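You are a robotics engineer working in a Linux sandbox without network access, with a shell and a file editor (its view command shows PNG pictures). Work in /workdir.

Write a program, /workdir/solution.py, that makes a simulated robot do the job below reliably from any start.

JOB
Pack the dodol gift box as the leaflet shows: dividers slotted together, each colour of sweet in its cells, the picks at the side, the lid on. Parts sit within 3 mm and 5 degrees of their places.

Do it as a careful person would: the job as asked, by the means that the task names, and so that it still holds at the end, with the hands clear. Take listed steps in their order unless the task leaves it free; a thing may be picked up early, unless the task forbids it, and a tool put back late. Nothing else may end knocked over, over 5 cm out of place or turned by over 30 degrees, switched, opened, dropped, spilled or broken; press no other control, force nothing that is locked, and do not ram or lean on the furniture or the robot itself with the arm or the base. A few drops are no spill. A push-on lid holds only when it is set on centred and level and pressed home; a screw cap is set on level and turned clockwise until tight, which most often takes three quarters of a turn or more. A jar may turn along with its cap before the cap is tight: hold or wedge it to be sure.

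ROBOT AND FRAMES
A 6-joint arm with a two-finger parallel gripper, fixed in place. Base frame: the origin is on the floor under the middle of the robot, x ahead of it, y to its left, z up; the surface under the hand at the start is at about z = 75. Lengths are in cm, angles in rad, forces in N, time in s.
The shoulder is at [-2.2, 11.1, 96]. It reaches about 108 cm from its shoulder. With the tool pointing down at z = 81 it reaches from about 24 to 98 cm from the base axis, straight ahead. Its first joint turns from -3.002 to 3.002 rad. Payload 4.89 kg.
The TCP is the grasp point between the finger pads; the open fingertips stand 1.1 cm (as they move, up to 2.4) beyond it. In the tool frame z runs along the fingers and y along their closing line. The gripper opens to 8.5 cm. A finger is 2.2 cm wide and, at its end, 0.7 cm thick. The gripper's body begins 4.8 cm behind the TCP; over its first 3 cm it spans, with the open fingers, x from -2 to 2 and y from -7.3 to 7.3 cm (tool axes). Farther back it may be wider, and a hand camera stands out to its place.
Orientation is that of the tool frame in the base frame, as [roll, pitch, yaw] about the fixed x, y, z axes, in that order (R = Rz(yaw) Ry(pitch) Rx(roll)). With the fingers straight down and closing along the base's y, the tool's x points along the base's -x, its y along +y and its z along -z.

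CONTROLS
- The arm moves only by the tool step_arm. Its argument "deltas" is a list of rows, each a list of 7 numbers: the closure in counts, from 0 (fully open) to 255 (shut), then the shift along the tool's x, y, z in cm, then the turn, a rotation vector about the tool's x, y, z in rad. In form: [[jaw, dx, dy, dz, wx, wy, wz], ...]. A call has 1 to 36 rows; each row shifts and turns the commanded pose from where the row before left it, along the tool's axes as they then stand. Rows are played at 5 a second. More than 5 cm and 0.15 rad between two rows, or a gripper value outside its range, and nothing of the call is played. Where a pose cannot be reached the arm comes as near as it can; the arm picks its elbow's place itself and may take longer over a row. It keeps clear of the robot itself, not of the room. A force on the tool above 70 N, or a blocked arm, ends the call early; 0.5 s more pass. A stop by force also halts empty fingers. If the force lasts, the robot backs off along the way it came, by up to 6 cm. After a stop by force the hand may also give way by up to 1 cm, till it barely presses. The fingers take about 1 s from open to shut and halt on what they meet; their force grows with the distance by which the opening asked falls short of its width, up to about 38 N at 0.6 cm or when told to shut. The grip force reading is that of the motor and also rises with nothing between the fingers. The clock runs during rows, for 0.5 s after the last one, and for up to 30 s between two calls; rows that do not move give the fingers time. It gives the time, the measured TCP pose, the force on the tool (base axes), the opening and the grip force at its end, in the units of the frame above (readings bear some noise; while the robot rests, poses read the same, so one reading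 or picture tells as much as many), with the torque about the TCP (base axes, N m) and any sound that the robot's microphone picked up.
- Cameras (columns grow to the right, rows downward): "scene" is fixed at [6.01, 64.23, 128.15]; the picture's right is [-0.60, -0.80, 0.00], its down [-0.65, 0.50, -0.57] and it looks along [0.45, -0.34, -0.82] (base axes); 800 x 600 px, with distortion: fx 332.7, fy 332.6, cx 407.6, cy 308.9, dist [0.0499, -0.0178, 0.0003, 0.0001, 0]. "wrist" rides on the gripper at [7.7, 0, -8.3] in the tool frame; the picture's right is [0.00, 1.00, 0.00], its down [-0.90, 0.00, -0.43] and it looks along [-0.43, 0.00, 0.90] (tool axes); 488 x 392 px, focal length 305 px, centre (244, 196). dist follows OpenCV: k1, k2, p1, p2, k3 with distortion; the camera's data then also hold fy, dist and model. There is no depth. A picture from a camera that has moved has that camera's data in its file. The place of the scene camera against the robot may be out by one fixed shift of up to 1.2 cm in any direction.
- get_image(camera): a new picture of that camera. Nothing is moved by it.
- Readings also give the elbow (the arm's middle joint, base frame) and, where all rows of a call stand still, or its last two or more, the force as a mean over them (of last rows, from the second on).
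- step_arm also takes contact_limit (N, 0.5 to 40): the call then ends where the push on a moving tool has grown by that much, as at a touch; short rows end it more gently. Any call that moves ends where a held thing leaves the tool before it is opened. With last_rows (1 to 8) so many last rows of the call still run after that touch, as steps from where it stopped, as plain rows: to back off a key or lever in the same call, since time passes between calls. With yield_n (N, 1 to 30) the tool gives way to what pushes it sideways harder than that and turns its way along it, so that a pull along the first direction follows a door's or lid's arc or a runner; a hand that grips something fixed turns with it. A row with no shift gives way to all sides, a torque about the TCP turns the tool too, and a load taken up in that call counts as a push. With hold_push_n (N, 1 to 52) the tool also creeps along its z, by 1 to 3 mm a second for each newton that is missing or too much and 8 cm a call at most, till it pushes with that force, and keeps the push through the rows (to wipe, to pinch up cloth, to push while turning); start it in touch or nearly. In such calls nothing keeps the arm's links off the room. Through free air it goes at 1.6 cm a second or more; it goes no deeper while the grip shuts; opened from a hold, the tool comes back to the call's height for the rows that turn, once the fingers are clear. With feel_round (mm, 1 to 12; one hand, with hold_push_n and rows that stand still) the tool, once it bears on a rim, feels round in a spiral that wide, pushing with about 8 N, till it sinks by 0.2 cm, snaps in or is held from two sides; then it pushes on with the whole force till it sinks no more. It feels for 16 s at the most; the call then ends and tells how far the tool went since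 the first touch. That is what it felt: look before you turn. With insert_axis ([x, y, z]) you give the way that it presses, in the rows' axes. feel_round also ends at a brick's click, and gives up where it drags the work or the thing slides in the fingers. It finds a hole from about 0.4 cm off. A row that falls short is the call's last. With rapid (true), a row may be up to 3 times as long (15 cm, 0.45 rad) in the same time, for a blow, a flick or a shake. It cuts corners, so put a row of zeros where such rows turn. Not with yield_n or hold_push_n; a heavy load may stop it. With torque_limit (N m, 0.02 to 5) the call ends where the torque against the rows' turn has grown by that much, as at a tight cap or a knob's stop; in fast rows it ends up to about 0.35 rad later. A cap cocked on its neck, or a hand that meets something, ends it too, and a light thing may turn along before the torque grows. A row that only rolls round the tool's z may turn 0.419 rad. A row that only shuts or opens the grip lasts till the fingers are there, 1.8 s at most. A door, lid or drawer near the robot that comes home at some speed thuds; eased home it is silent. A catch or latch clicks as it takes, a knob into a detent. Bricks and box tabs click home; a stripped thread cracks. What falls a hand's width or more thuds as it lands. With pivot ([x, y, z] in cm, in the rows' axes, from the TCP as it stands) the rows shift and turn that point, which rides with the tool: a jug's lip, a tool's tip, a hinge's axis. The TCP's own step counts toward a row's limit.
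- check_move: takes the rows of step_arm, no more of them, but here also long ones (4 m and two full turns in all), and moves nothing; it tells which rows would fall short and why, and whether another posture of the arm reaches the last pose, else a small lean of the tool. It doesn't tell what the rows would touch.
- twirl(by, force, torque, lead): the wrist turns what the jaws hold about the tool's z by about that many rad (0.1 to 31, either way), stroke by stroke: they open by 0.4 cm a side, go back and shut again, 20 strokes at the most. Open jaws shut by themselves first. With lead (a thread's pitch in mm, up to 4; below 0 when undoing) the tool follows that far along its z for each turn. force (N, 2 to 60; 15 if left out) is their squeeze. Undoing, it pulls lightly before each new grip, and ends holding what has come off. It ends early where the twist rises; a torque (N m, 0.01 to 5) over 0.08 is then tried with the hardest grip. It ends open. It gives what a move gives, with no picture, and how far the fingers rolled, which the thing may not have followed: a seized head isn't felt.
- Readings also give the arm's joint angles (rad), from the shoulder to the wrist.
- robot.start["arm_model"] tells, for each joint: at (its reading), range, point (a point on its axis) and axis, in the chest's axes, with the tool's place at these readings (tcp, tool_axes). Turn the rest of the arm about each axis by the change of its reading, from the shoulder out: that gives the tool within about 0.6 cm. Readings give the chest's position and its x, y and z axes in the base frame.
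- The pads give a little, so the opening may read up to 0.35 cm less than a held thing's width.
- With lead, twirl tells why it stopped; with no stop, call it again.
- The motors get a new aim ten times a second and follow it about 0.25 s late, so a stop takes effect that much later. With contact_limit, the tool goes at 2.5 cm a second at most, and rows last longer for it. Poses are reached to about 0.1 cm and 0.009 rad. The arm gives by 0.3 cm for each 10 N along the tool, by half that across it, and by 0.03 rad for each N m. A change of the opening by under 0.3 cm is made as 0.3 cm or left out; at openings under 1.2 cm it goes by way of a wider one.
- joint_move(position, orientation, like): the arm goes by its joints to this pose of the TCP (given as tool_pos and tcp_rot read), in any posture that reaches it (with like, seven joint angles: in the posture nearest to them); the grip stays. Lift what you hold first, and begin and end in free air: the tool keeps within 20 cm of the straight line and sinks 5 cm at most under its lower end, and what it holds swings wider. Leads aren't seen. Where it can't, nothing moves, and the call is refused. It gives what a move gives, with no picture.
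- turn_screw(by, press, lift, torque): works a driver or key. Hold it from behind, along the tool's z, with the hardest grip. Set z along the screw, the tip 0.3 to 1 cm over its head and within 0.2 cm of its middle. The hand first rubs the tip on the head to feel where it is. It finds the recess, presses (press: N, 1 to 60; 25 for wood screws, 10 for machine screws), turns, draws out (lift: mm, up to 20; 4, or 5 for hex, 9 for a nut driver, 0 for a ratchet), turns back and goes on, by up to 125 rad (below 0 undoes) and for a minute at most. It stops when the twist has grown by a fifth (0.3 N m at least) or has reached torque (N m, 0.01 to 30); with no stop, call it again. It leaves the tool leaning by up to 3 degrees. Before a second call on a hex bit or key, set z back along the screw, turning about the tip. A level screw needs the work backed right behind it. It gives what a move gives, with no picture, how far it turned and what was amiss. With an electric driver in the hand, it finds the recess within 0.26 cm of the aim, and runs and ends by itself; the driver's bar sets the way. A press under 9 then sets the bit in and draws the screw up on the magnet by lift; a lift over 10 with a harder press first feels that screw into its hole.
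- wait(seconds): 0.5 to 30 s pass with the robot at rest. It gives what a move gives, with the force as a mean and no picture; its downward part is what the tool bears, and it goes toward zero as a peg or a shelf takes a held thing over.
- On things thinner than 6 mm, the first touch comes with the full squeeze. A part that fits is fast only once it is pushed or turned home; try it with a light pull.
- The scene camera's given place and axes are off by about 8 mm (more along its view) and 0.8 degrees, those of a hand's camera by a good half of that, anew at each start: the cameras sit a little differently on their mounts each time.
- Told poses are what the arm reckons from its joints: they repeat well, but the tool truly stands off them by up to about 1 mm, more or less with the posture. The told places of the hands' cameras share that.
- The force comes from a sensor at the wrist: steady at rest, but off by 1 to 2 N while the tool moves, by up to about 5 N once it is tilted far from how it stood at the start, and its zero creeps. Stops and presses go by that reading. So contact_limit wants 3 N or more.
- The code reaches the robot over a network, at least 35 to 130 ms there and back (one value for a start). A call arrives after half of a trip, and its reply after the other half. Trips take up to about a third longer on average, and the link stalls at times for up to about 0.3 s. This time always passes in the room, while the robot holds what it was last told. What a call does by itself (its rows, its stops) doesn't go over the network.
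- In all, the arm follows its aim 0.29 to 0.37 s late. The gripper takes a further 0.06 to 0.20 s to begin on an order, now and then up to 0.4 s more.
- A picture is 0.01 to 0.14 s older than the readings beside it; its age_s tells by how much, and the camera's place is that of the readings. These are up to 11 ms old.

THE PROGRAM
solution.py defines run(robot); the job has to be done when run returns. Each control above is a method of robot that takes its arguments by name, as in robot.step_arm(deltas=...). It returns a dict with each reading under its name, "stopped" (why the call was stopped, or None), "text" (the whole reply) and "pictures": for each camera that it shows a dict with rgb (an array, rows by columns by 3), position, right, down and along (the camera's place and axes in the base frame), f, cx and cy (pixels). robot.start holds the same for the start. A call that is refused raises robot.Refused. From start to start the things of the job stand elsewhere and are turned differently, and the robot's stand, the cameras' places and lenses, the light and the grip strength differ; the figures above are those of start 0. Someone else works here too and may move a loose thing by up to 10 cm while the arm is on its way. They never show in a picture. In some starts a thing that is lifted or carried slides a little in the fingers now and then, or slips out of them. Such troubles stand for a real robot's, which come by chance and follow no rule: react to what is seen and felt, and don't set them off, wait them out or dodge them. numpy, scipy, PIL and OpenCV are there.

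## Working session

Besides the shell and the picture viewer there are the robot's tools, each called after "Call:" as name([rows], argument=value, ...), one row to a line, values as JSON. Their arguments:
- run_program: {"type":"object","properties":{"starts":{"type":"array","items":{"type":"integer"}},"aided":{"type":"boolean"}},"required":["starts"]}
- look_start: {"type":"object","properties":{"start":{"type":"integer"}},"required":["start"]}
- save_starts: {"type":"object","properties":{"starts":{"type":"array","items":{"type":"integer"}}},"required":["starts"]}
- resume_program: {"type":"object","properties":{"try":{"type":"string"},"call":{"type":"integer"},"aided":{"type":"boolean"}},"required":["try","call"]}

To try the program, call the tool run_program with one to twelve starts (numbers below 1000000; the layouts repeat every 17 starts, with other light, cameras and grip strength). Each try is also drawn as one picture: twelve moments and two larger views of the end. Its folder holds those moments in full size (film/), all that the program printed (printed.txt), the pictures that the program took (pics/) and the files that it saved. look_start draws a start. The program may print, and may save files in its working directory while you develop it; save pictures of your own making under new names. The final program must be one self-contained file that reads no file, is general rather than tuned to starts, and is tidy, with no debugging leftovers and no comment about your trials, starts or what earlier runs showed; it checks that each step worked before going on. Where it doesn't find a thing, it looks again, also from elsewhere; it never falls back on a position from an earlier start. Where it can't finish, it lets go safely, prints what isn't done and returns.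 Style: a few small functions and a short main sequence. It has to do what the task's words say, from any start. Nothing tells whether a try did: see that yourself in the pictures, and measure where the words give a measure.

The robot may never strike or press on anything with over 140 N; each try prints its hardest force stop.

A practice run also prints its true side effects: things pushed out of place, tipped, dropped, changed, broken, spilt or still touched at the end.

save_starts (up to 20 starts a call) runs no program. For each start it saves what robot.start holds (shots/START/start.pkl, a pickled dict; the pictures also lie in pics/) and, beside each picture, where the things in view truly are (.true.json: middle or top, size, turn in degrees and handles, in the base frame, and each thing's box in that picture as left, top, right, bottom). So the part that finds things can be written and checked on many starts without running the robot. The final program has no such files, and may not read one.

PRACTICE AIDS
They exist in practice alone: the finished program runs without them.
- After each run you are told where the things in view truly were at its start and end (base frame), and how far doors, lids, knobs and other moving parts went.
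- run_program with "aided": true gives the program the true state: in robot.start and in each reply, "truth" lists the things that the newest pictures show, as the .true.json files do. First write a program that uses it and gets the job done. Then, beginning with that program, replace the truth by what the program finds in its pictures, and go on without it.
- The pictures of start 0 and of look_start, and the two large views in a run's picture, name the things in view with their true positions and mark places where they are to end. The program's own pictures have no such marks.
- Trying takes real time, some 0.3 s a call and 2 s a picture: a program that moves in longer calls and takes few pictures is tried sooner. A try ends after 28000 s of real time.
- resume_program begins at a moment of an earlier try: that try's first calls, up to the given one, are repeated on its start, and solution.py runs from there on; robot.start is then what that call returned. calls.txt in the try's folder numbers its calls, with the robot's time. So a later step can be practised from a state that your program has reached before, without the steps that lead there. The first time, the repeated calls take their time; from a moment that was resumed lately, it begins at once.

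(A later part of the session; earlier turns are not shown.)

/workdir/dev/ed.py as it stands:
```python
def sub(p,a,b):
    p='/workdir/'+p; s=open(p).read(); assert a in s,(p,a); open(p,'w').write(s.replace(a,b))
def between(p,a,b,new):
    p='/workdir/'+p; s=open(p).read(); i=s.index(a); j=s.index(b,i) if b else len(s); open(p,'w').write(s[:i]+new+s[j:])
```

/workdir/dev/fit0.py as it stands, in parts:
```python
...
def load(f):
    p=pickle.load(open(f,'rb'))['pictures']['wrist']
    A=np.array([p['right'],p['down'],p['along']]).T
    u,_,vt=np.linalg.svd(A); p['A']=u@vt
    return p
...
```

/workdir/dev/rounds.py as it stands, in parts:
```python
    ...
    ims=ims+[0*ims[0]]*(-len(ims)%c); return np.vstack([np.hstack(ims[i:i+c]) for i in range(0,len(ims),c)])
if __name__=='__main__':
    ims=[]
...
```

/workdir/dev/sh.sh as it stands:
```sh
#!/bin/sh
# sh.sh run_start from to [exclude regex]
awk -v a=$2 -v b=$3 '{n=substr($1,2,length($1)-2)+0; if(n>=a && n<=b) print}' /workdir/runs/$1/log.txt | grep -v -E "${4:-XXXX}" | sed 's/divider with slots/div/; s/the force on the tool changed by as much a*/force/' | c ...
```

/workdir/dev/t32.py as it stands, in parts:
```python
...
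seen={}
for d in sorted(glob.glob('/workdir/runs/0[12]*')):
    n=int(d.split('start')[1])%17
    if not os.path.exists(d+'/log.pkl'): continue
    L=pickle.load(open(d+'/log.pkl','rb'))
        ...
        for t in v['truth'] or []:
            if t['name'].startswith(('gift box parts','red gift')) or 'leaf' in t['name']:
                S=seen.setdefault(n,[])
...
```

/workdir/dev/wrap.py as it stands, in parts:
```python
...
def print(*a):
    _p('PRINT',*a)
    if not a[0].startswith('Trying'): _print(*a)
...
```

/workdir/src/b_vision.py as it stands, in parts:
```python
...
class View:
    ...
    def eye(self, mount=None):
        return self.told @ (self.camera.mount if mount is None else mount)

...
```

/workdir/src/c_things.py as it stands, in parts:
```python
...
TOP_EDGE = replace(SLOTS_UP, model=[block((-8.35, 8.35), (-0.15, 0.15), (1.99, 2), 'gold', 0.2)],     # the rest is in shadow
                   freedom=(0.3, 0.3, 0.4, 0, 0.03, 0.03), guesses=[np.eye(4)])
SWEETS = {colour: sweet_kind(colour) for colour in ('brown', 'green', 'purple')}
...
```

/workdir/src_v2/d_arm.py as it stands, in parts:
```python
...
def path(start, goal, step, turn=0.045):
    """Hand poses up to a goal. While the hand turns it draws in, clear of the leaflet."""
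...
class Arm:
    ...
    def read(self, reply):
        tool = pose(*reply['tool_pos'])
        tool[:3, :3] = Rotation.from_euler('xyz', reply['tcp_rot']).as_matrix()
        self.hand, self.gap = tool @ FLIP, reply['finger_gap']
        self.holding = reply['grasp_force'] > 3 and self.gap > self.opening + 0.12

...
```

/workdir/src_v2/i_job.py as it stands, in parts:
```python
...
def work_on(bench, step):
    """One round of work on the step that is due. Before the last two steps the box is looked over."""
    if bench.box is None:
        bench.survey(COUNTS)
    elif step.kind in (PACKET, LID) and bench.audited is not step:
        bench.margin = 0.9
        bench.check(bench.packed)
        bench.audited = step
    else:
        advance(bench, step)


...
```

```bash
cd /workdir && PYTHONPATH=dev python3 - <<'E'
from ed import *
sub('src/c_things.py',"freedom=(0.3, 0.3, 0.4, 0, 0.03, 0.03), guesses=[np.eye(4)])","freedom=(0.3, 0.3, 0.4, 0, 0.03, 0.03), guesses=[np.eye(4)], sure=0.75)")
sub('src/i_job.py',"bench.margin = 0.9\n","bench.margin = 0.8\n")
E
cat > dev/verdict.py <<'E'
"""verdict.py 'RUN_*'  (aided runs)   |   verdict.py - < pasted reply"""
import sys,re,glob,pickle,os,numpy as np
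CELLS={'brown':((-1,1),(0,0),(1,-1)),'green':((0,1),(1,0),(-1,-1)),'purple':((1,1),(-1,0),(0,-1))}; P=5.715
SEATS=[('slotted',-1.25,s*P/2,76.4,0,180,0) for s in(1,-1)]+[('slotted',-1.25+s*P/2,0,76.4,90,180,180) for s in(1,-1)]+[(c,-1.25+i*P,j*P,76.9,0,120,0) for c,L in CELLS.items() for i,j in L]+[('bamboo',8.575,0,76.2,90,180,0),('window',0,0,79.5,0,180,0)]
def judge(T):
    B=[t for t in T if t['name'].startswith('red gift')]
    if not B: return 'no truth'
    b=B[0]; a=np.radians(b['yaw']); R=np.array([[np.cos(a),np.sin(a)],[-np.sin(a),np.cos(a)]]); bad=[]; wd=wy=0
    for k,(n,x,y,z,yaw,per,tilt) in enumerate(SEATS):
        C=[(np.hypot(*(R@np.subtract(t['centre'][:2],b['centre'][:2])-(x,y))),t['centre'][2]-z,(t['yaw']-b['yaw']-yaw+per/2)%per-per/2,t.get('tilt',tilt)) for t in T if t['name'].startswith(n)]
        c=min(C,key=lambda c:c[0]+abs(c[2])/30) if C else None
        if c is None or c[0]>3: bad.append(f'#{k}?'); continue
        wd=max(wd,c[0]); wy=max(wy,abs(c[2]))
        if c[0]>.29 or abs(c[1])>.25 or abs(c[2])>4.5 or abs(c[3]-tilt)>4: bad.append(f'#{k}(d{c[0]:.2f} z{c[1]:.1f} y{c[2]:.0f} t{c[3]})')
    return f'worst {wd:.2f} cm {wy:.0f} deg '+(' '.join(bad) or 'OK')
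if __name__=='__main__':
    for d in sorted(glob.glob('/workdir/runs/'+sys.argv[1])):
        if not os.path.exists(d+'/log.pkl'): print(os.path.basename(d),'no log'); continue
        L=pickle.load(open(d+'/log.pkl','rb')); T=[]
        for v in L['views'][::-1][:3]:
            for t in v['truth'] or []:
                if not any(q['name']==t['name'] and np.linalg.norm(np.subtract(q['centre'],t['centre']))<.8 and abs(q['yaw']-t['yaw'])<20 for q in T): T.append(t)
        print(os.path.basename(d),judge(T),'|',open(d+'/printed.txt').read().strip().split('\n')[-1][:60])
E
python3 dev/verdict.py '02[36]_*'; for k in 0 1 2 3; do (./mk.sh >/dev/null; OMP_NUM_THREADS=1 python3 dev/fake.py $k 2>&1 | tail -2 | cut -c1-150); done; ./mk.sh
```

```text
023_start0 worst 0.08 cm 0 deg #2? #3? #4? #5? #6? #7? #8? #9? #10? #11? #12? #13? #14? | Not done: divider, divider, brown sweet, brown sweet, brown 
023_start1 worst 0.25 cm 4 deg OK | The box is packed.
023_start2 worst 0.21 cm 2 deg OK | The box is packed.
023_start5 worst 0.17 cm 3 deg OK | The box is packed.
023_start6 worst 0.13 cm 3 deg #10? #11? #12? #13? #14? | Not done: purple sweet, purple sweet, purple sweet, packet o
023_start9 worst 0.20 cm 2 deg OK | The box is packed.
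026_start12 worst 0.22 cm 2 deg OK | The box is packed.
026_start13 worst 0.17 cm 4 deg #13? #14? | Not done: packet of picks, lid
026_start14 worst 0.22 cm 3 deg #14? | Not done: packet of picks, lid
026_start15 worst 0.11 cm 2 deg #10? #11? #12? #13? #14? | Not done: purple sweet, purple sweet, purple sweet, packet o
026_start16 worst 0.16 cm 4 deg #13(d0.16 z0.0 y-1 t90) | The box is packed.
026_start3 worst 0.18 cm 2 deg OK | The box is packed.
026_start6 worst 0.59 cm 1 deg #4(d0.59 z0.0 y0 t0) #5(d0.43 z0.0 y0 t0) #6? #7? #8? #9? #10? #11? #12? #13? #14? | Not done: brown sweet, green sweet, green sweet, green sweet
026_start8 worst 0.96 cm 7 deg #0(d0.05 z1.6 y0 t4) #1(d0.02 z1.2 y0 t4) #2(d0.02 z1.4 y0 t176) #3(d0.08 z1.4 y0 t176) #4(d0.70 z1.8 y4 t4) #5(d0.73 z1.4 y-3 t4) #6(d0.90 z1.0 y7 t4) #7(d0.96 z1.7 y4 t4) #8(d0.77 z1.4 y1 t4) #9(d0.39 z1.0 y6 t4) #10(d0.89 z1.7 y4 t4) #11(d0.70 z1.3 y0 t4) #12(d0.43 z1.0 y2 t4) #13? #14? | Not done: packet of picks, lid
  ret = um.true_divide(
Not done: lid
  ret = um.true_divide(
Not done: lid
  ret = um.true_divide(
Not done: lid
  ret = um.true_divide(
Not done: lid
1346 solution.py
```

Call:
run_program(starts=[100,101,102,103,104,105,106,107,108], aided=true)

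```text
start 100: the program ran to its end; ended at 1259 s after 905 calls; force stops 0; side effects: none; picture: runs/033_start100/film.png
truly, at the start (base frame, cm): 
truly, at the end (base frame, cm): red gift box middle [59.9, 19.2, 77.0], turned -79.0 degrees; slotted card divider middle [62.5, 20.9, 76.4], turned -79.0 degrees; slotted card divider middle [56.9, 19.9, 76.4], turned -79.0 degrees; slotted card divider middle [60.2, 17.6, 76.4], turned -169.0 degrees; slotted card divider middle [59.1, 23.2, 76.4], turned -169.0 degrees; brown soursop sweet middle [55.1, 13.7, 76.9], turned -81.0 degrees; brown soursop sweet middle [59.7, 20.3, 76.9], turned 43.0 degrees; brown soursop sweet middle [64.2, 27.1, 76.9], turned 41.0 degrees; green pandan sweet middle [53.1, 24.7, 76.9], turned -80.0 degrees; green pandan sweet middle [60.8, 14.8, 76.9], turned -81.0 degrees; green pandan sweet middle [65.3, 21.4, 76.9], turned -80.0 degrees; purple yam sweet middle [73.4, 21.2, 76.5], turned -176.0 degrees; purple yam sweet middle [65.1, 37.2, 77.3], turned -147.0 degrees; purple yam sweet middle [27.7, -7.7, 76.5], turned -64.0 degrees; bamboo pick packet middle [36.8, 2.7, 75.8], turned -171.0 degrees; window lid middle [66.4, -10.8, 77.9], turned -90.0 degrees
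Not done: purple sweet, purple sweet, purple sweet, packet of picks, lid

start 101: the program ran to its end; ended at 1529 s after 855 calls; force stops 0; side effects: none; picture: runs/033_start101/film.png
truly, at the start (base frame, cm): red gift box middle [74.6, 12.3, 77.0], turned 10.0 degrees; slotted card divider middle [61.2, 42.9, 76.8], turned -89.0 degrees; slotted card divider middle [65.2, 43.0, 76.8], turned -89.0 degrees; slotted card divider middle [69.2, 43.1, 76.8], turned -89.0 degrees; slotted card divider middle [73.2, 43.1, 76.8], turned -89.0 degrees; brown soursop sweet middle [85.5, 51.9, 77.3], turned -89.0 degrees; brown soursop sweet middle [77.9, 58.0, 76.9], turned -153.0 degrees; brown soursop sweet middle [66.9, -5.8, 77.3], turned 82.0 degrees; green pandan sweet middle [88.7, 45.4, 77.3], turned 160.0 degrees; green pandan sweet middle [81.9, 42.3, 77.3], turned 171.0 degrees; green pandan sweet middle [52.9, -11.6, 76.5], turned -93.0 degrees; purple yam sweet middle [84.9, 28.3, 76.9], turned 173.0 degrees; purple yam sweet middle [78.8, 34.7, 77.3], turned 146.0 degrees; purple yam sweet middle [67.5, -27.5, 77.3], turned -73.0 degrees; bamboo pick packet middle [58.9, -29.1, 75.8], turned 95.0 degrees; window lid middle [81.3, -15.5, 77.9], turned 1.0 degrees
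truly, at the end (base frame, cm): red gift box middle [74.2, 13.0, 77.0], turned 12.0 degrees; slotted card divider middle [72.4, 15.5, 76.4], turned -168.0 degrees; slotted card divider middle [73.5, 10.0, 76.4], turned -168.0 degrees; slotted card divider middle [75.7, 13.3, 76.4], turned 102.0 degrees; slotted card divider middle [70.1, 12.1, 76.4], turned 102.0 degrees; brown soursop sweet middle [79.7, 8.3, 76.9], turned 136.0 degrees; brown soursop sweet middle [73.0, 12.7, 76.9], turned 135.0 degrees; brown soursop sweet middle [66.3, 16.9, 76.9], turned 13.0 degrees; green pandan sweet middle [68.6, 5.9, 76.9], turned -108.0 degrees; green pandan sweet middle [78.6, 13.9, 76.9], turned -111.0 degrees; green pandan sweet middle [71.8, 18.3, 76.9], turned 11.0 degrees; purple yam sweet middle [74.2, 7.1, 76.9], turned -109.0 degrees; purple yam sweet middle [67.5, 11.6, 76.9], turned 135.0 degrees; purple yam sweet middle [77.4, 19.5, 76.9], turned 14.0 degrees; bamboo pick packet middle [82.6, 14.6, 76.2], turned 102.0 degrees; window lid middle [74.2, 13.0, 79.5], turned 12.0 degrees
The box is packed.

start 102: the program ran to its end; ended at 1189 s after 661 calls; force stops 0; side effects: none; picture: runs/033_start102/film.png
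truly, at the start (base frame, cm): red gift box middle [61.3, 11.0, 77.0], turned -87.0 degrees; slotted card divider middle [46.5, 43.7, 76.8], turned -90.0 degrees; slotted card divider middle [50.5, 43.7, 76.8], turned -90.0 degrees; slotted card divider middle [54.5, 43.7, 76.8], turned -90.0 degrees; slotted card divider middle [58.5, 43.7, 76.8], turned -90.0 degrees; brown soursop sweet middle [73.6, 52.1, 77.3], turned -20.0 degrees; brown soursop sweet middle [64.0, 52.2, 77.3], turned 51.0 degrees; brown soursop sweet middle [51.7, -9.7, 77.3], turned -90.0 degrees; green pandan sweet middle [72.0, 39.4, 77.3], turned 148.0 degrees; green pandan sweet middle [66.1, 45.5, 77.3], turned -10.0 degrees; green pandan sweet middle [39.5, -18.3, 76.5], turned 147.0 degrees; purple yam sweet middle [70.2, 26.3, 76.5], turned -41.0 degrees; purple yam sweet middle [64.0, 35.2, 77.3], turned 145.0 degrees; purple yam sweet middle [46.5, -28.3, 77.3], turned 148.0 degrees; bamboo pick packet middle [37.3, -1.8, 75.8], turned -132.0 degrees; window lid middle [66.7, -15.0, 77.9], turned -90.0 degrees
truly, at the end (base frame, cm): red gift box middle [61.2, 10.9, 77.0], turned -86.0 degrees; slotted card divider middle [64.0, 12.3, 76.4], turned -86.0 degrees; slotted card divider middle [58.3, 11.9, 76.4], turned -86.0 degrees; slotted card divider middle [61.3, 9.2, 76.4], turned -176.0 degrees; slotted card divider middle [60.9, 15.0, 76.4], turned -177.0 degrees; brown soursop sweet middle [55.8, 6.1, 76.9], turned -88.0 degrees; brown soursop sweet middle [61.2, 12.1, 76.9], turned 35.0 degrees; brown soursop sweet middle [66.4, 18.2, 76.9], turned -85.0 degrees; green pandan sweet middle [55.1, 17.4, 76.9], turned 34.0 degrees; green pandan sweet middle [61.6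, 6.4, 76.9], turned -88.0 degrees; green pandan sweet middle [66.7, 12.5, 76.9], turned 153.0 degrees; purple yam sweet middle [55.5, 11.7, 76.9], turned -86.0 degrees; purple yam sweet middle [60.8, 17.8, 76.9], turned 153.0 degrees; purple yam sweet middle [67.2, 6.8, 76.9], turned 155.0 degrees; bamboo pick packet middle [61.8, 2.3, 76.2], turned -177.0 degrees; window lid middle [61.2, 10.9, 79.5], turned 94.0 degrees
The box is packed.

start 103: the program ran to its end; ended at 1628 s after 961 calls; force stops 0; side effects: none; picture: runs/033_start103/film.png
truly, at the start (base frame, cm): red gift box middle [60.8, 13.2, 77.0], turned -173.0 degrees; slotted card divider middle [47.5, 44.2, 76.8], turned -91.0 degrees; slotted card divider middle [51.5, 44.1, 76.8], turned -91.0 degrees; slotted card divider middle [55.5, 44.0, 76.8], turned -91.0 degrees; slotted card divider middle [59.5, 43.9, 76.8], turned -91.0 degrees; brown soursop sweet middle [74.3, 54.4, 77.3], turned 58.0 degrees; brown soursop sweet middle [67.0, 58.6, 76.9], turned -64.0 degrees; brown soursop sweet middle [53.1, -5.5, 77.3], turned -112.0 degrees; green pandan sweet middle [71.5, 41.7, 77.3], turned -29.0 degrees; green pandan sweet middle [64.3, 48.2, 77.3], turned 123.0 degrees; green pandan sweet middle [43.7, -17.1, 77.3], turned -172.0 degrees; purple yam sweet middle [73.5, 33.3, 77.3], turned -130.0 degrees; purple yam sweet middle [64.7, 35.3, 77.3], turned 144.0 degrees; purple yam sweet middle [46.8, -28.8, 77.1], turned -113.0 degrees; bamboo pick packet middle [42.9, -4.9, 76.2], turned 97.0 degrees; window lid middle [64.4, -17.7, 77.9], turned -101.0 degrees
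truly, at the end (base frame, cm): red gift box middle [61.6, 13.2, 77.0], turned -172.0 degrees; slotted card divider middle [63.2, 10.5, 76.4], turned -172.0 degrees; slotted card divider middle [62.5, 16.2, 76.4], turned -172.0 degrees; slotted card divider middle [60.0, 13.0, 76.4], turned -82.0 degrees; slotted card divider middle [65.6, 13.7, 76.4], turned -82.0 degrees; brown soursop sweet middle [56.4, 18.2, 76.9], turned 68.0 degrees; brown soursop sweet middle [62.8, 13.3, 76.9], turned -174.0 degrees; brown soursop sweet middle [69.2, 8.4, 76.9], turned -170.0 degrees; green pandan sweet middle [67.8, 19.7, 76.9], turned -49.0 degrees; green pandan sweet middle [57.2, 12.5, 76.9], turned -171.0 degrees; green pandan sweet middle [63.6, 7.6, 76.9], turned -52.0 degrees; purple yam sweet middle [62.1, 19.0, 76.9], turned -53.0 degrees; purple yam sweet middle [68.6, 14.1, 76.9], turned 66.0 degrees; purple yam sweet middle [57.9, 6.8, 76.9], turned -52.0 degrees; bamboo pick packet middle [52.9, 12.0, 76.2], turned -83.0 degrees; window lid middle [61.5, 13.1, 79.5], turned 8.0 degrees
The box is packed.

start 104: the program ran to its end; ended at 1394 s after 800 calls; force stops 0; side effects: none; picture: runs/033_start104/film.png
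truly, at the start (base frame, cm): red gift box middle [68.0, 15.9, 77.0], turned 5.0 degrees; slotted card divider middle [61.5, 43.7, 76.8], turned -90.0 degrees; slotted card divider middle [65.5, 43.7, 76.8], turned -90.0 degrees; slotted card divider middle [69.5, 43.7, 76.8], turned -90.0 degrees; slotted card divider middle [73.5, 43.7, 76.8], turned -90.0 degrees; brown soursop sweet middle [86.0, 52.2, 77.3], turned -90.0 degrees; brown soursop sweet middle [79.0, 52.2, 77.3], turned 51.0 degrees; brown soursop sweet middle [66.0, -7.7, 77.3], turned -168.0 degrees; green pandan sweet middle [87.8, 41.5, 77.3], turned -2.0 degrees; green pandan sweet middle [79.0, 43.7, 77.3], turned 98.0 degrees; green pandan sweet middle [54.0, -12.2, 76.5], turned -41.0 degrees; purple yam sweet middle [86.0, 35.2, 77.3], turned 4.0 degrees; purple yam sweet middle [77.0, 29.0, 76.9], turned 113.0 degrees; purple yam sweet middle [67.0, -25.8, 77.3], turned 93.0 degrees; bamboo pick packet middle [45.4, -10.4, 75.8], turned 67.0 degrees; window lid middle [80.0, -16.2, 77.9], turned -90.0 degrees
truly, at the end (base frame, cm): red gift box middle [68.2, 16.1, 77.0], turned 4.0 degrees; slotted card divider middle [66.7, 18.9, 76.4], turned -176.0 degrees; slotted card divider middle [67.2, 13.2, 76.4], turned -176.0 degrees; slotted card divider middle [69.8, 16.2, 76.4], turned -85.0 degrees; slotted card divider middle [64.1, 15.8, 76.4], turned -86.0 degrees; brown soursop sweet middle [73.0, 10.7, 76.9], turned 4.0 degrees; brown soursop sweet middle [66.9, 16.0, 76.9], turned 125.0 degrees; brown soursop sweet middle [60.8, 21.3, 76.9], turned 126.0 degrees; green pandan sweet middle [61.7, 9.9, 76.9], turned 3.0 degrees; green pandan sweet middle [72.7, 16.4, 76.9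], turned 128.0 degrees; green pandan sweet middle [66.6, 21.8, 76.9], turned 127.0 degrees; purple yam sweet middle [67.3, 10.4, 76.9], turned -118.0 degrees; purple yam sweet middle [61.3, 15.7, 76.9], turned 5.0 degrees; purple yam sweet middle [72.2, 22.2, 76.9], turned 4.0 degrees; bamboo pick packet middle [76.7, 16.9, 76.2], turned 94.0 degrees; window lid middle [68.2, 16.1, 79.5], turned 4.0 degrees
The box is packed.

start 105: the program ran to its end; ended at 2013 s after 1042 calls; force stops 0; side effects: none; picture: runs/033_start105/film.png
truly, at the start (base frame, cm): red gift box middle [75.8, 5.9, 77.0], turned 180.0 degrees; slotted card divider middle [56.5, 38.7, 76.8], turned -90.0 degrees; slotted card divider middle [60.5, 38.7, 76.8], turned -90.0 degrees; slotted card divider middle [64.5, 38.7, 76.8], turned -90.0 degrees; slotted card divider middle [68.5, 38.7, 76.8], turned -90.0 degrees; brown soursop sweet middle [82.5, 51.4, 77.3], turned -92.0 degrees; brown soursop sweet middle [74.0, 47.2, 77.3], turned 51.0 degrees; brown soursop sweet middle [60.8, -12.4, 77.3], turned -169.0 degrees; green pandan sweet middle [84.7, 40.5, 77.3], turned -133.0 degrees; green pandan sweet middle [77.6, 39.3, 77.3], turned -169.0 degrees; green pandan sweet middle [54.1, -18.1, 77.3], turned -107.0 degrees; purple yam sweet middle [82.9, 19.9, 76.5], turned 57.0 degrees; purple yam sweet middle [78.6, 30.2, 77.3], turned 93.0 degrees; purple yam sweet middle [54.7, -31.4, 77.3], turned -67.0 degrees; bamboo pick packet middle [51.0, -7.8, 76.2], turned -67.0 degrees; window lid middle [74.6, -21.1, 77.9], turned -91.0 degrees
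truly, at the end (base frame, cm): red gift box middle [73.1, 0.8, 77.0], turned 177.0 degrees; slotted card divider middle [74.2, -2.1, 76.4], turned 177.0 degrees; slotted card divider middle [74.5, 3.5, 76.4], turned 177.0 degrees; slotted card divider middle [71.5, 0.9, 76.4], turned -93.0 degrees; slotted card divider middle [77.2, 0.6, 76.4], turned -93.0 degrees; brown soursop sweet middle [68.9, 6.7, 76.9], turned -64.0 degrees; brown soursop sweet middle [74.4, 0.6, 76.9], turned -60.0 degrees; brown soursop sweet middle [79.9, -5.2, 76.9], turned 178.0 degrees; green pandan sweet middle [80.5, 6.1, 76.9], turned -61.0 degrees; green pandan sweet middle [68.6, 1.0, 76.9], turned 57.0 degrees; green pandan sweet middle [74.0, -5.0, 76.9], turned 177.0 degrees; purple yam sweet middle [74.7, 6.4, 76.9], turned 179.0 degrees; purple yam sweet middle [80.1, 0.4, 76.9], turned 56.0 degrees; purple yam sweet middle [68.4, -4.8, 76.9], turned 56.0 degrees; bamboo pick packet middle [64.6, 1.2, 76.2], turned 87.0 degrees; window lid middle [73.0, 0.8, 79.5], turned -3.0 degrees
The box is packed.

start 106: the program ran to its end; ended at 1443 s after 833 calls; force stops 0; side effects: none; picture: runs/033_start106/film.png
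truly, at the start (base frame, cm): red gift box middle [72.7, 26.3, 77.0], turned 27.0 degrees; slotted card divider middle [56.5, 58.7, 76.8], turned -90.0 degrees; slotted card divider middle [60.5, 58.7, 76.8], turned -90.0 degrees; slotted card divider middle [64.5, 58.7, 76.8], turned -90.0 degrees; slotted card divider middle [68.5, 58.7, 76.8], turned -90.0 degrees; brown soursop sweet middle [82.1, 66.1, 77.3], turned 89.0 degrees; brown soursop sweet middle [73.8, 71.7, 77.3], turned 97.0 degrees; brown soursop sweet middle [59.6, 8.8, 77.3], turned -102.0 degrees; green pandan sweet middle [82.4, 57.2, 77.3], turned -87.0 degrees; green pandan sweet middle [74.0, 58.7, 77.3], turned 98.0 degrees; green pandan sweet middle [60.4, -2.6, 77.3], turned -118.0 degrees; purple yam sweet middle [84.0, 46.4, 77.3], turned -111.0 degrees; purple yam sweet middle [73.5, 42.8, 76.5], turned 9.0 degrees; purple yam sweet middle [53.4, -15.7, 77.1], turned -114.0 degrees; bamboo pick packet middle [51.3, -2.5, 76.3], turned 121.0 degrees; window lid middle [78.5, -10.1, 77.8], turned 159.0 degrees
truly, at the end (base frame, cm): red gift box middle [73.2, 25.5, 77.0], turned 26.0 degrees; slotted card divider middle [70.9, 27.5, 76.4], turned -154.0 degrees; slotted card divider middle [73.4, 22.5, 76.4], turned -154.0 degrees; slotted card divider middle [74.6, 26.3, 76.4], turned 116.0 degrees; slotted card divider middle [69.5, 23.8, 76.4], turned 116.0 degrees; brown soursop sweet middle [79.8, 22.4, 76.9], turned 26.0 degrees; brown soursop sweet middle [72.0, 25.2, 76.9], turned 28.0 degrees; brown soursop sweet middle [64.5, 27.6, 76.9], turned -97.0 degrees; green pandan sweet middle [69.4, 17.3, 76.9], turned -95.0 degrees; green pandan sweet middle [77.1, 27.6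, 76.9], turned 29.0 degrees; green pandan sweet middle [69.5, 30.0, 76.9], turned 147.0 degrees; purple yam sweet middle [74.7, 19.9, 76.9], turned 148.0 degrees; purple yam sweet middle [67.0, 22.5, 76.9], turned 27.0 degrees; purple yam sweet middle [74.7, 32.6, 76.9], turned 25.0 degrees; bamboo pick packet middle [81.0, 29.1, 76.2], turned 116.0 degrees; window lid middle [73.3, 25.6, 79.5], turned -154.0 degrees
The box is packed.

start 107: the program ran to its end; ended at 1376 s after 726 calls; force stops 0; side effects: none; picture: runs/033_start107/film.png
truly, at the start (base frame, cm): red gift box middle [53.3, 20.2, 77.0], turned 117.0 degrees; slotted card divider middle [47.0, 52.4, 76.8], turned -91.0 degrees; slotted card divider middle [51.0, 52.4, 76.8], turned -91.0 degrees; slotted card divider middle [55.0, 52.3, 76.8], turned -91.0 degrees; slotted card divider middle [59.0, 52.3, 76.8], turned -91.0 degrees; brown soursop sweet middle [71.6, 60.7, 77.3], turned -91.0 degrees; brown soursop sweet middle [64.6, 60.7, 77.3], turned 50.0 degrees; brown soursop sweet middle [52.7, -0.7, 77.3], turned -163.0 degrees; green pandan sweet middle [72.3, 54.4, 77.3], turned -144.0 degrees; green pandan sweet middle [64.8, 50.8, 77.3], turned 86.0 degrees; green pandan sweet middle [51.3, -11.6, 77.3], turned -122.0 degrees; purple yam sweet middle [70.0, 23.0, 76.5], turned -25.0 degrees; purple yam sweet middle [64.2, 37.8, 77.0], turned 106.0 degrees; purple yam sweet middle [38.0, -16.6, 76.5], turned -121.0 degrees; bamboo pick packet middle [40.9, -3.8, 76.3], turned 126.0 degrees; window lid middle [65.3, -11.9, 77.9], turned -91.0 degrees
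truly, at the end (base frame, cm): red gift box middle [53.3, 20.5, 77.0], turned 118.0 degrees; slotted card divider middle [51.4, 18.0, 76.4], turned 118.0 degrees; slotted card divider middle [56.4, 20.7, 76.4], turned 118.0 degrees; slotted card divider middle [52.5, 21.9, 76.4], turned -151.0 degrees; slotted card divider middle [55.3, 16.8, 76.4], turned -151.0 degrees; brown soursop sweet middle [56.2, 27.1, 76.9], turned -121.0 degrees; brown soursop sweet middle [53.9, 19.4, 76.9], turned -4.0 degrees; brown soursop sweet middle [51.6, 11.6, 76.9], turned -121.0 degrees; green pandan sweet middle [61.7, 17.1, 76.9], turned 118.0 degrees; green pandan sweet middle [51.1, 24.4, 76.9], turned 120.0 degrees; green pandan sweet middle [48.9, 16.7, 76.9], turned -121.0 degrees; purple yam sweet middle [59.0, 22.2, 76.9], turned -5.0 degrees; purple yam sweet middle [56.6, 14.3, 76.9], turned -4.0 degrees; purple yam sweet middle [46.2, 21.6, 76.9], turned -118.0 degrees; bamboo pick packet middle [49.1, 28.0, 76.2], turned -151.0 degrees; window lid middle [53.3, 20.5, 79.5], turned -62.0 degrees
The box is packed.

start 108: the program ran to its end; ended at 1382 s after 801 calls; force stops 0; side effects: none; picture: runs/033_start108/film.png
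truly, at the start (base frame, cm): red gift box middle [74.3, 27.0, 77.0], turned -103.0 degrees; slotted card divider middle [56.5, 58.7, 76.8], turned -90.0 degrees; slotted card divider middle [60.5, 58.7, 76.8], turned -90.0 degrees; slotted card divider middle [64.5, 58.7, 76.8], turned -90.0 degrees; slotted card divider middle [68.5, 58.7, 76.8], turned -90.0 degrees; brown soursop sweet middle [79.6, 69.8, 77.3], turned 76.0 degrees; brown soursop sweet middle [72.1, 69.9, 77.3], turned 83.0 degrees; brown soursop sweet middle [59.0, 11.4, 77.3], turned -156.0 degrees; green pandan sweet middle [80.8, 61.1, 77.3], turned 78.0 degrees; green pandan sweet middle [71.8, 63.1, 77.3], turned 90.0 degrees; green pandan sweet middle [54.9, 3.6, 77.3], turned 73.0 degrees; purple yam sweet middle [77.1, 43.2, 76.5], turned 150.0 degrees; purple yam sweet middle [74.0, 50.2, 77.3], turned 145.0 degrees; purple yam sweet middle [59.9, -15.5, 77.0], turned 103.0 degrees; bamboo pick packet middle [40.7, 5.0, 75.8], turned -174.0 degrees; window lid middle [75.0, -1.2, 77.9], turned -90.0 degrees
truly, at the end (base frame, cm): red gift box middle [74.9, 27.2, 77.0], turned -104.0 degrees; slotted card divider middle [78.0, 27.7, 76.4], turned -104.0 degrees; slotted card divider middle [72.4, 29.1, 76.4], turned -104.0 degrees; slotted card divider middle [74.6, 25.7, 76.4], turned 166.0 degrees; slotted card divider middle [75.9, 31.2, 76.4], turned 166.0 degrees; brown soursop sweet middle [68.2, 24.1, 76.9], turned -104.0 degrees; brown soursop sweet middle [75.2, 28.4, 76.9], turned 18.0 degrees; brown soursop sweet middle [82.1, 32.5, 76.9], turned -102.0 degrees; green pandan sweet middle [70.9, 35.3, 76.9], turned 137.0 degrees; green pandan sweet middle [73.9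, 22.8, 76.9], turned 18.0 degrees; green pandan sweet middle [80.8, 27.0, 76.9], turned 18.0 degrees; purple yam sweet middle [69.6, 29.7, 76.9], turned 135.0 degrees; purple yam sweet middle [76.6, 34.0, 76.9], turned 136.0 degrees; purple yam sweet middle [79.4, 21.5, 76.9], turned 137.0 degrees; bamboo pick packet middle [73.0, 18.9, 76.2], turned 167.0 degrees; window lid middle [74.9, 27.2, 79.5], turned 76.0 degrees
The box is packed.
```

```bash
cd /workdir; python3 dev/verdict.py '033_*'; python3 dev/sum.py '033_*' | cut -c1-700
```

```text
033_start100 worst 0.28 cm 2 deg #10? #11? #12? #13? #14? | Not done: purple sweet, purple sweet, purple sweet, packet o
033_start101 worst 0.26 cm 4 deg OK | The box is packed.
033_start102 worst 0.12 cm 2 deg OK | The box is packed.
033_start103 worst 0.21 cm 3 deg OK | The box is packed.
033_start104 worst 0.21 cm 4 deg OK | The box is packed.
033_start105 worst 0.16 cm 3 deg OK | The box is packed.
033_start106 worst 0.26 cm 3 deg OK | The box is packed.
033_start107 worst 0.19 cm 4 deg OK | The box is packed.
033_start108 worst 0.18 cm 2 deg OK | The box is packed.
033_start100 30 rounds: #4[236] slide | #9[411] CUP/t1 stand_aside | #10[472] !choose_grip:purple sweet can not be reached | #10[499] !choose_grip:purple sweet can not be reached | #10[526] !choose_grip:purple sweet can not be reached | #10[553] !choose_grip:purple sweet can not be reached | #10[580] !choose_grip:purple sweet can not be reached | #10[607] !choose_grip:purple sweet can not be reached | #10[634] !choose_grip:purple sweet can not be reached | #10[661] !choose_grip:purple sweet can not be reached | #10[688] !choose_grip:purple sweet can not be reached | #10[715] !choose_grip:purple sweet can not be reached | #10[742] !choose_grip:purple sweet can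 not be reached | #10[769] !choos
033_start101 25 rounds: #3[149] survey | #5[250] CUP/t10 stand_aside SLIP !lay:stop | #5[276] CUP/t37 stand_aside | #6[346] CUP/t10 stand_aside | #9[512] CUP/t10 stand_aside | #9[580] slide | #11[654] SLIP !place:stop
033_start102 20 rounds: #9[420] slide
033_start103 44 rounds: #6[318] slide | #7[388] slide | #10[509] CUP/t10 stand_aside | #10[580] slide | #12[686] slide
033_start104 26 rounds: #4[226] slide | #5[295] slide | #6[322] CUP/t10 stand_aside | #10[572] slide | #13[688] !pick:fingers met something
033_start105 29 rounds: #0[20] !place:divider did not go in stand_aside | #1[135] SLIP !place:stop | #1[157] EDGES/t0 lay_on_corner | #1[182] FACES/t54 stand_aside | #3[361] !place:divider did not go in stand_aside | #4[524] slide | #6[637] slide | #8[705] SLIP !place:stop
033_start106 26 rounds: #5[240] CUP/t16 stand_aside | #6[324] CUP/t20 stand_aside | #6[402] slide | #9[520] CUP/t11 stand_aside SLIP !lay:stop
033_start107 26 rounds: #4[236] slide | #6[335] slide | #7[397] slide
033_start108 25 rounds: #5[234] CUP/t14 stand_aside | #6[302] CUP/t22 stand_aside | #9[450] CUP/t12 stand_aside | #9[527] slide | #10[554] CUP/t11 stand_aside
```

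```bash
cd /workdir; sh dev/sh.sh 033_start100 472 500 | cut -c1-170; echo; sh dev/sh.sh 033_start105 20 100 'settle' | cut -c1-170; echo;  sh dev/sh.sh 033_start101 149 185 | cut -c1-200; echo; sh dev/sh.sh 033_start104 688 715 | cut -c1-170
```

```text
[472]   fit track_box box [466, 469, 472] 0.78 moved (0.04 0.01 0.00 | 0.0 0.0 -0.1)
[472] error green #9 0.54 sure 0.74 (0.18 -0.01 0.01 | -0.0 -0.9 -0.7)<true 0.27 0.09 z76.9 turn -1 t0>
[472] work_on ======= #10 purple t 886.6
[485] examine purple lead 27.8,-7.6,0.1 y55 t1 0.81 [475, 480, 485]: 27.8,-7.7,0.1 y55 t1 0.81 <err 0.13 0.07 0.06 y-64 t0>
[497] MISHAP in choose_grip the purple sweet can not be reached
[497] PRINT Trying again: the purple sweet can not be reached.
[497] recover 
[499] work_on ======= #10 purple t 914.1

[20]   fit calibrate box [14, 16, 18, 20] 0.89 moved (1.17 0.20 0.00 | 0.0 0.0 -0.5)
[20]   fit calibrate box [14, 16, 18, 20] 0.89 moved (-0.33 0.20 0.00 | 0.0 0.0 -0.5)
[20]   fit calibrate box [14, 16, 18, 20] 0.70 moved (1.84 -0.20 0.00 | 0.0 0.0 -0.7)
[20]   fit calibrate box [14, 16, 18, 20] 0.70 moved (0.34 -0.20 0.00 | 0.0 0.0 -0.7)
[20]   fit calibrate box [14, 16, 18, 20] 0.70 moved (-1.16 -0.20 0.00 | 0.0 0.0 -0.7)
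[20] survey lid 75,-21 0.93; up 57,39 0.90; up 65,39 0.84; up 61,39 0.83; up 69,39 0.82; up 76,-19 0.60; packet 51,-8 0.99; packet 94,-0 0.65; packet 60,35 0.64; brown 61
[20] work_on ======= #0 up t 46.7
[29] examine up lead 56.5,38.6,0.7 y90 t1 0.87 [23, 26, 29]: 56.5,38.6,0.8 y90 t1 0.87 <err 0.03 -0.07 -0.05 y-90 t0>; 60.9,38.7,0.1 y91 t9 0.72 <err 0.25 -0.04 -0.67 y-9
[30] choose_grip usual hand 56.5,37.8,4.0 y90 t1 open 2.00 held (0.80 -0.00 -3.27 | -0.0 -0.0 -180.0) room 1.62
[32]   fit pick up [23, 26, 29, 32] 0.85 moved (0.00 0.01 0.01 | 0.1 0.1 -0.0)
[32]   fit pick up [32] 0.86 moved (0.04 0.00 0.00 | -0.0 -0.0 0.0)
[36] grip 0.00 gap 0.27 23.5N
[38]   fit in_hand up [38] 0.93 moved (-0.28 0.06 0.00 | -0.0 0.0 0.1)
[38] pick held (1.07 -0.07 -3.36 | -0.3 -0.1 -179.8)
[38] place 
[41]   fit in_hand up [41] 0.95 moved (0.18 0.02 0.00 | -0.0 -0.0 -0.1)
[41]   fit track_box box [41] 0.93 moved (-0.02 -0.05 0.00 | 0.0 0.0 0.1)
[45]   fit in_hand up [45] 0.93 moved (-0.20 0.00 0.00 | -0.0 0.0 -0.0)
[45]   fit track_box box [45] 0.88 moved (0.00 -0.00 0.00 | 0.0 0.0 0.0)
[49]   STOP stopped in row 16: force t 140.6 [76.05, 2.98, 79.88] F [-0.8, 0.0, 1.6] T [-0.03, -0.08, -0.02] gap 0.32
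[49] rock_down z 4.88 F [-0.8, 0.0, 1.6]
[50]   STOP stopped in row 3: force t 141.8 [76.06, 2.98, 79.88] F [-0.4, 0.3, 1.4] T [-0.03, 0.02, -0.03] gap 0.32
[50] feel short 1.33 z 4.88 F [-0.4, 0.3, 1.4]
[53]   fit in_hand up [53] 0.94 moved (0.23 -0.00 0.00 | -0.0 0.0 -0.3)
[53]   fit track_box box [53] 0.93 moved (0.02 0.07 0.00 | 0.0 0.0 -0.0)
[57]   fit in_hand up [57] 0.96 moved (0.00 0.01 0.00 | -0.0 0.0 -0.1)
[57]   fit track_box box [57] 0.89 moved (-0.06 0.37 0.00 | 0.0 0.0 -1.3)
[61]   STOP stopped in row 7: force t 173.3 [76.16, 2.85, 79.88] F [-0.6, 0.4, 1.8] T [-0.02, -0.07, -0.02] gap 0.32
[61] rock_down z 4.88 F [-0.6, 0.4, 1.8]
[62]   STOP stopped in row 3: force t 174.5 [76.17, 2.79, 79.88] F [0.1, 0.2, 0.7] T [-0.05, 0.01, -0.04] gap 0.32
[62] feel short 1.34 z 4.88 F [0.1, 0.2, 0.7]
[65]   fit in_hand up [65] 0.95 moved (-0.00 0.00 -0.00 | -0.0 -0.0 -0.0)
[65]   fit track_box box [65] 0.93 moved (-0.30 0.60 0.00 | 0.0 0.0 -2.4)
[69]   fit in_hand up [69] 0.96 moved (0.00 0.00 0.00 | 0.0 0.0 -0.0)
[69]   fit track_box box [69] 0.92 moved (-0.06 0.36 0.00 | 0.0 0.0 -1.5)
[73]   STOP stopped in row 29: force t 210.4 [76.22, 1.6, 79.72] F [-0.2, 0.4, 1.7] T [-0.04, 0.13, -0.01] gap 0.32
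[73] rock_down z 4.72 F [-0.2, 0.4, 1.7]
[74]   STOP stopped in row 2: force t 211.5 [76.22, 1.6, 79.72] F [-0.1, 0.4, 0.1] T [-0.05, -0.02, -0.01] gap 0.32
[74] feel short 1.17 z 4.72 F [-0.1, 0.4, 0.1]
[75] MISHAP in place the divider did not go in
[75] PRINT Trying again: the divider did not go in.
[75] recover 
[76] stand_aside 
[80]   STOP stopped in row 10: force t 228.3 [48.12, 4.37, 78.89] F [-0.1, 0.1, 0.3] T [-0.02, -0.01, 0.0] gap 0.27
[80] feel short 0.74 z 3.89 F [-0.1, 0.1, 0.3]
[83] lay at 49.0,4.4,0.5 y-175 t0
[83] work_on ======= #0 up t 232.2
[93]   fit track_box box [87, 90, 93] 0.85 moved (-0.03 0.61 0.00 | 0.0 0.0 -3.0)
[93] examine up lead 77.2,1.4,0.4 y174 t0 0.00 [87, 90, 93]: 

[149]   fit track_box box [143, 146, 149] 0.92 moved (0.21 0.20 0.00 | 0.0 0.0 0.1)
[149] error down #2 0.10 sure 0.87 (-0.01 0.02 0.00 | 0.0 -0.3 0.2)<true -0.11 -0.00 z76.4 turn 0 t180>
[149] work_on ======= #3 down t 347.9
[158]   fit look_round up [152, 155, 158] 0.41 moved (0.14 0.56 0.93 | -3.2 3.3 -1.5)
[158] examine down lead 81.2,-15.2,1.6 y1 t23 0.41 [152, 155, 158]: 
[170] survey lid 81,-16 0.90; packet 59,-29 0.98; packet 97,-1 0.77; packet 74,5 0.66; brown 85,52 0.66; brown 67,-6 0.66; brown 89,42 0.65; brown 78,57 0.64; green 53,-11 0.74; gr
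[179] examine down lead 73.4,43.1,0.8 y91 t1 0.87 [173, 176, 179]: 73.4,43.1,0.8 y91 t1 0.86 <err 0.11 0.02 -0.04 y-89 t180>
[180] choose_grip usual hand 73.4,42.3,4.0 y91 t1 open 2.00 held (0.80 -0.00 -3.27 | -0.0 -0.0 -180.0) room 4.49
[182]   fit pick down [173, 176, 179, 182] 0.87 moved (0.00 0.01 0.00 | 0.2 -0.0 -0.0)
[182]   fit pick down [182] 0.90 moved (0.02 -0.00 0.00 | -0.0 -0.0 0.0)

[688]   fit track_box box [682, 685, 688] 0.88 moved (0.01 -0.03 0.00 | 0.0 0.0 0.0)
[688] error up #0 0.08 sure 0.88 (-0.02 -0.02 -0.00 | 0.0 0.1 -0.0)<true -0.06 -0.06 z76.4 turn 0 t0>
[688] error up #1 0.15 sure 0.87 (-0.03 -0.03 0.02 | -0.0 0.1 -0.2)<true -0.06 -0.06 z76.4 turn 0 t0>
[688] error down #2 0.16 sure 0.94 (-0.03 -0.01 -0.07 | 0.0 -0.2 0.3)<true -0.01 0.00 z76.4 turn 1 t180>
[688] error down #3 0.19 sure 0.85 (0.01 -0.03 -0.08 | -0.0 -0.0 -0.0)<true -0.01 0.00 z76.4 turn 0 t179>
[688] error brown #4 0.13 sure 0.69 (-0.04 -0.01 -0.04 | 0.1 0.3 0.7)<true -0.06 -0.11 z76.9 turn 2 t0>
[688] error brown #5 0.16 sure 0.68 (-0.03 -0.01 -0.07 | 0.1 -0.1 -0.2)<true -0.05 -0.01 z76.9 turn 1 t0>
[688] error brown #6 0.34 sure 0.72 (-0.11 -0.09 0.00 | -1.1 0.9 -1.2)<true -0.05 -0.01 z76.9 turn 0 t0>
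[688] error green #7 0.38 sure 0.66 (0.10 0.04 -0.04 | 0.7 0.3 1.8)<true 0.04 -0.02 z76.9 turn 4 t0>
[688] error green #8 0.37 sure 0.72 (0.06 -0.07 -0.04 | -0.1 -0.4 1.8)<true 0.04 -0.01 z76.9 turn 4 t0>
[688] error green #9 0.44 sure 0.68 (0.02 0.01 -0.04 | 0.7 0.0 -2.2)<true 0.05 -0.02 z76.9 turn -1 t0>
[688] error purple #10 0.22 sure 0.68 (-0.04 0.07 -0.05 | 1.5 0.1 0.8)<true -0.15 0.10 z76.9 turn 0 t0>
[688] error purple #11 0.37 sure 0.65 (0.03 0.00 -0.06 | -1.6 2.0 0.9)<true 0.05 -0.02 z76.9 turn 1 t0>
[688] error purple #12 0.49 sure 0.67 (-0.03 0.06 -0.03 | -0.7 -0.3 -2.5)<true -0.05 0.09 z76.9 turn -2 t0>
[688] work_on ======= #13 packet t 1217.2
[697] examine packet lead 45.4,-10.2,-0.1 y68 t0 0.98 [691, 694, 697]: 45.4,-10.2,-0.1 y68 t0 0.98 <err -0.03 0.16 -0.05 y67 t0>
[698] choose_grip usual hand 45.4,-10.3,3.4 y68 t0 open 3.50 held (0.00 0.00 -3.42 | 0.0 0.0 0.0) room 9.00
[700]   fit pick packet [691, 694, 697, 700] 0.98 moved (0.00 -0.00 -0.00 | 0.0 0.0 -0.0)
[700]   fit pick packet [700] 0.98 moved (0.00 -0.00 -0.00 | -0.0 -0.0 -0.0)
[703]   STOP stopped in row 12: force t 1244.0 [45.46, -10.16, 78.84] F [-0.1, -0.5, 1.0] T [0.13, -0.01, 0.01] gap 3.49
[703] feel short 0.49 z 3.84 F [-0.1, -0.5, 1.0]
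[703] MISHAP in pick the fingers met something
[703] PRINT Trying again: the fingers met something.
[703] recover 
[705] work_on ======= #13 packet t 1246.6
[715] examine packet lead 45.4,-10.2,-0.1 y68 t0 0.00 [709, 712, 715]: 46.9,-15.2,-0.0 y69 t0 0.95 <err -0.01 0.12 -0.01 y69 t0>
```

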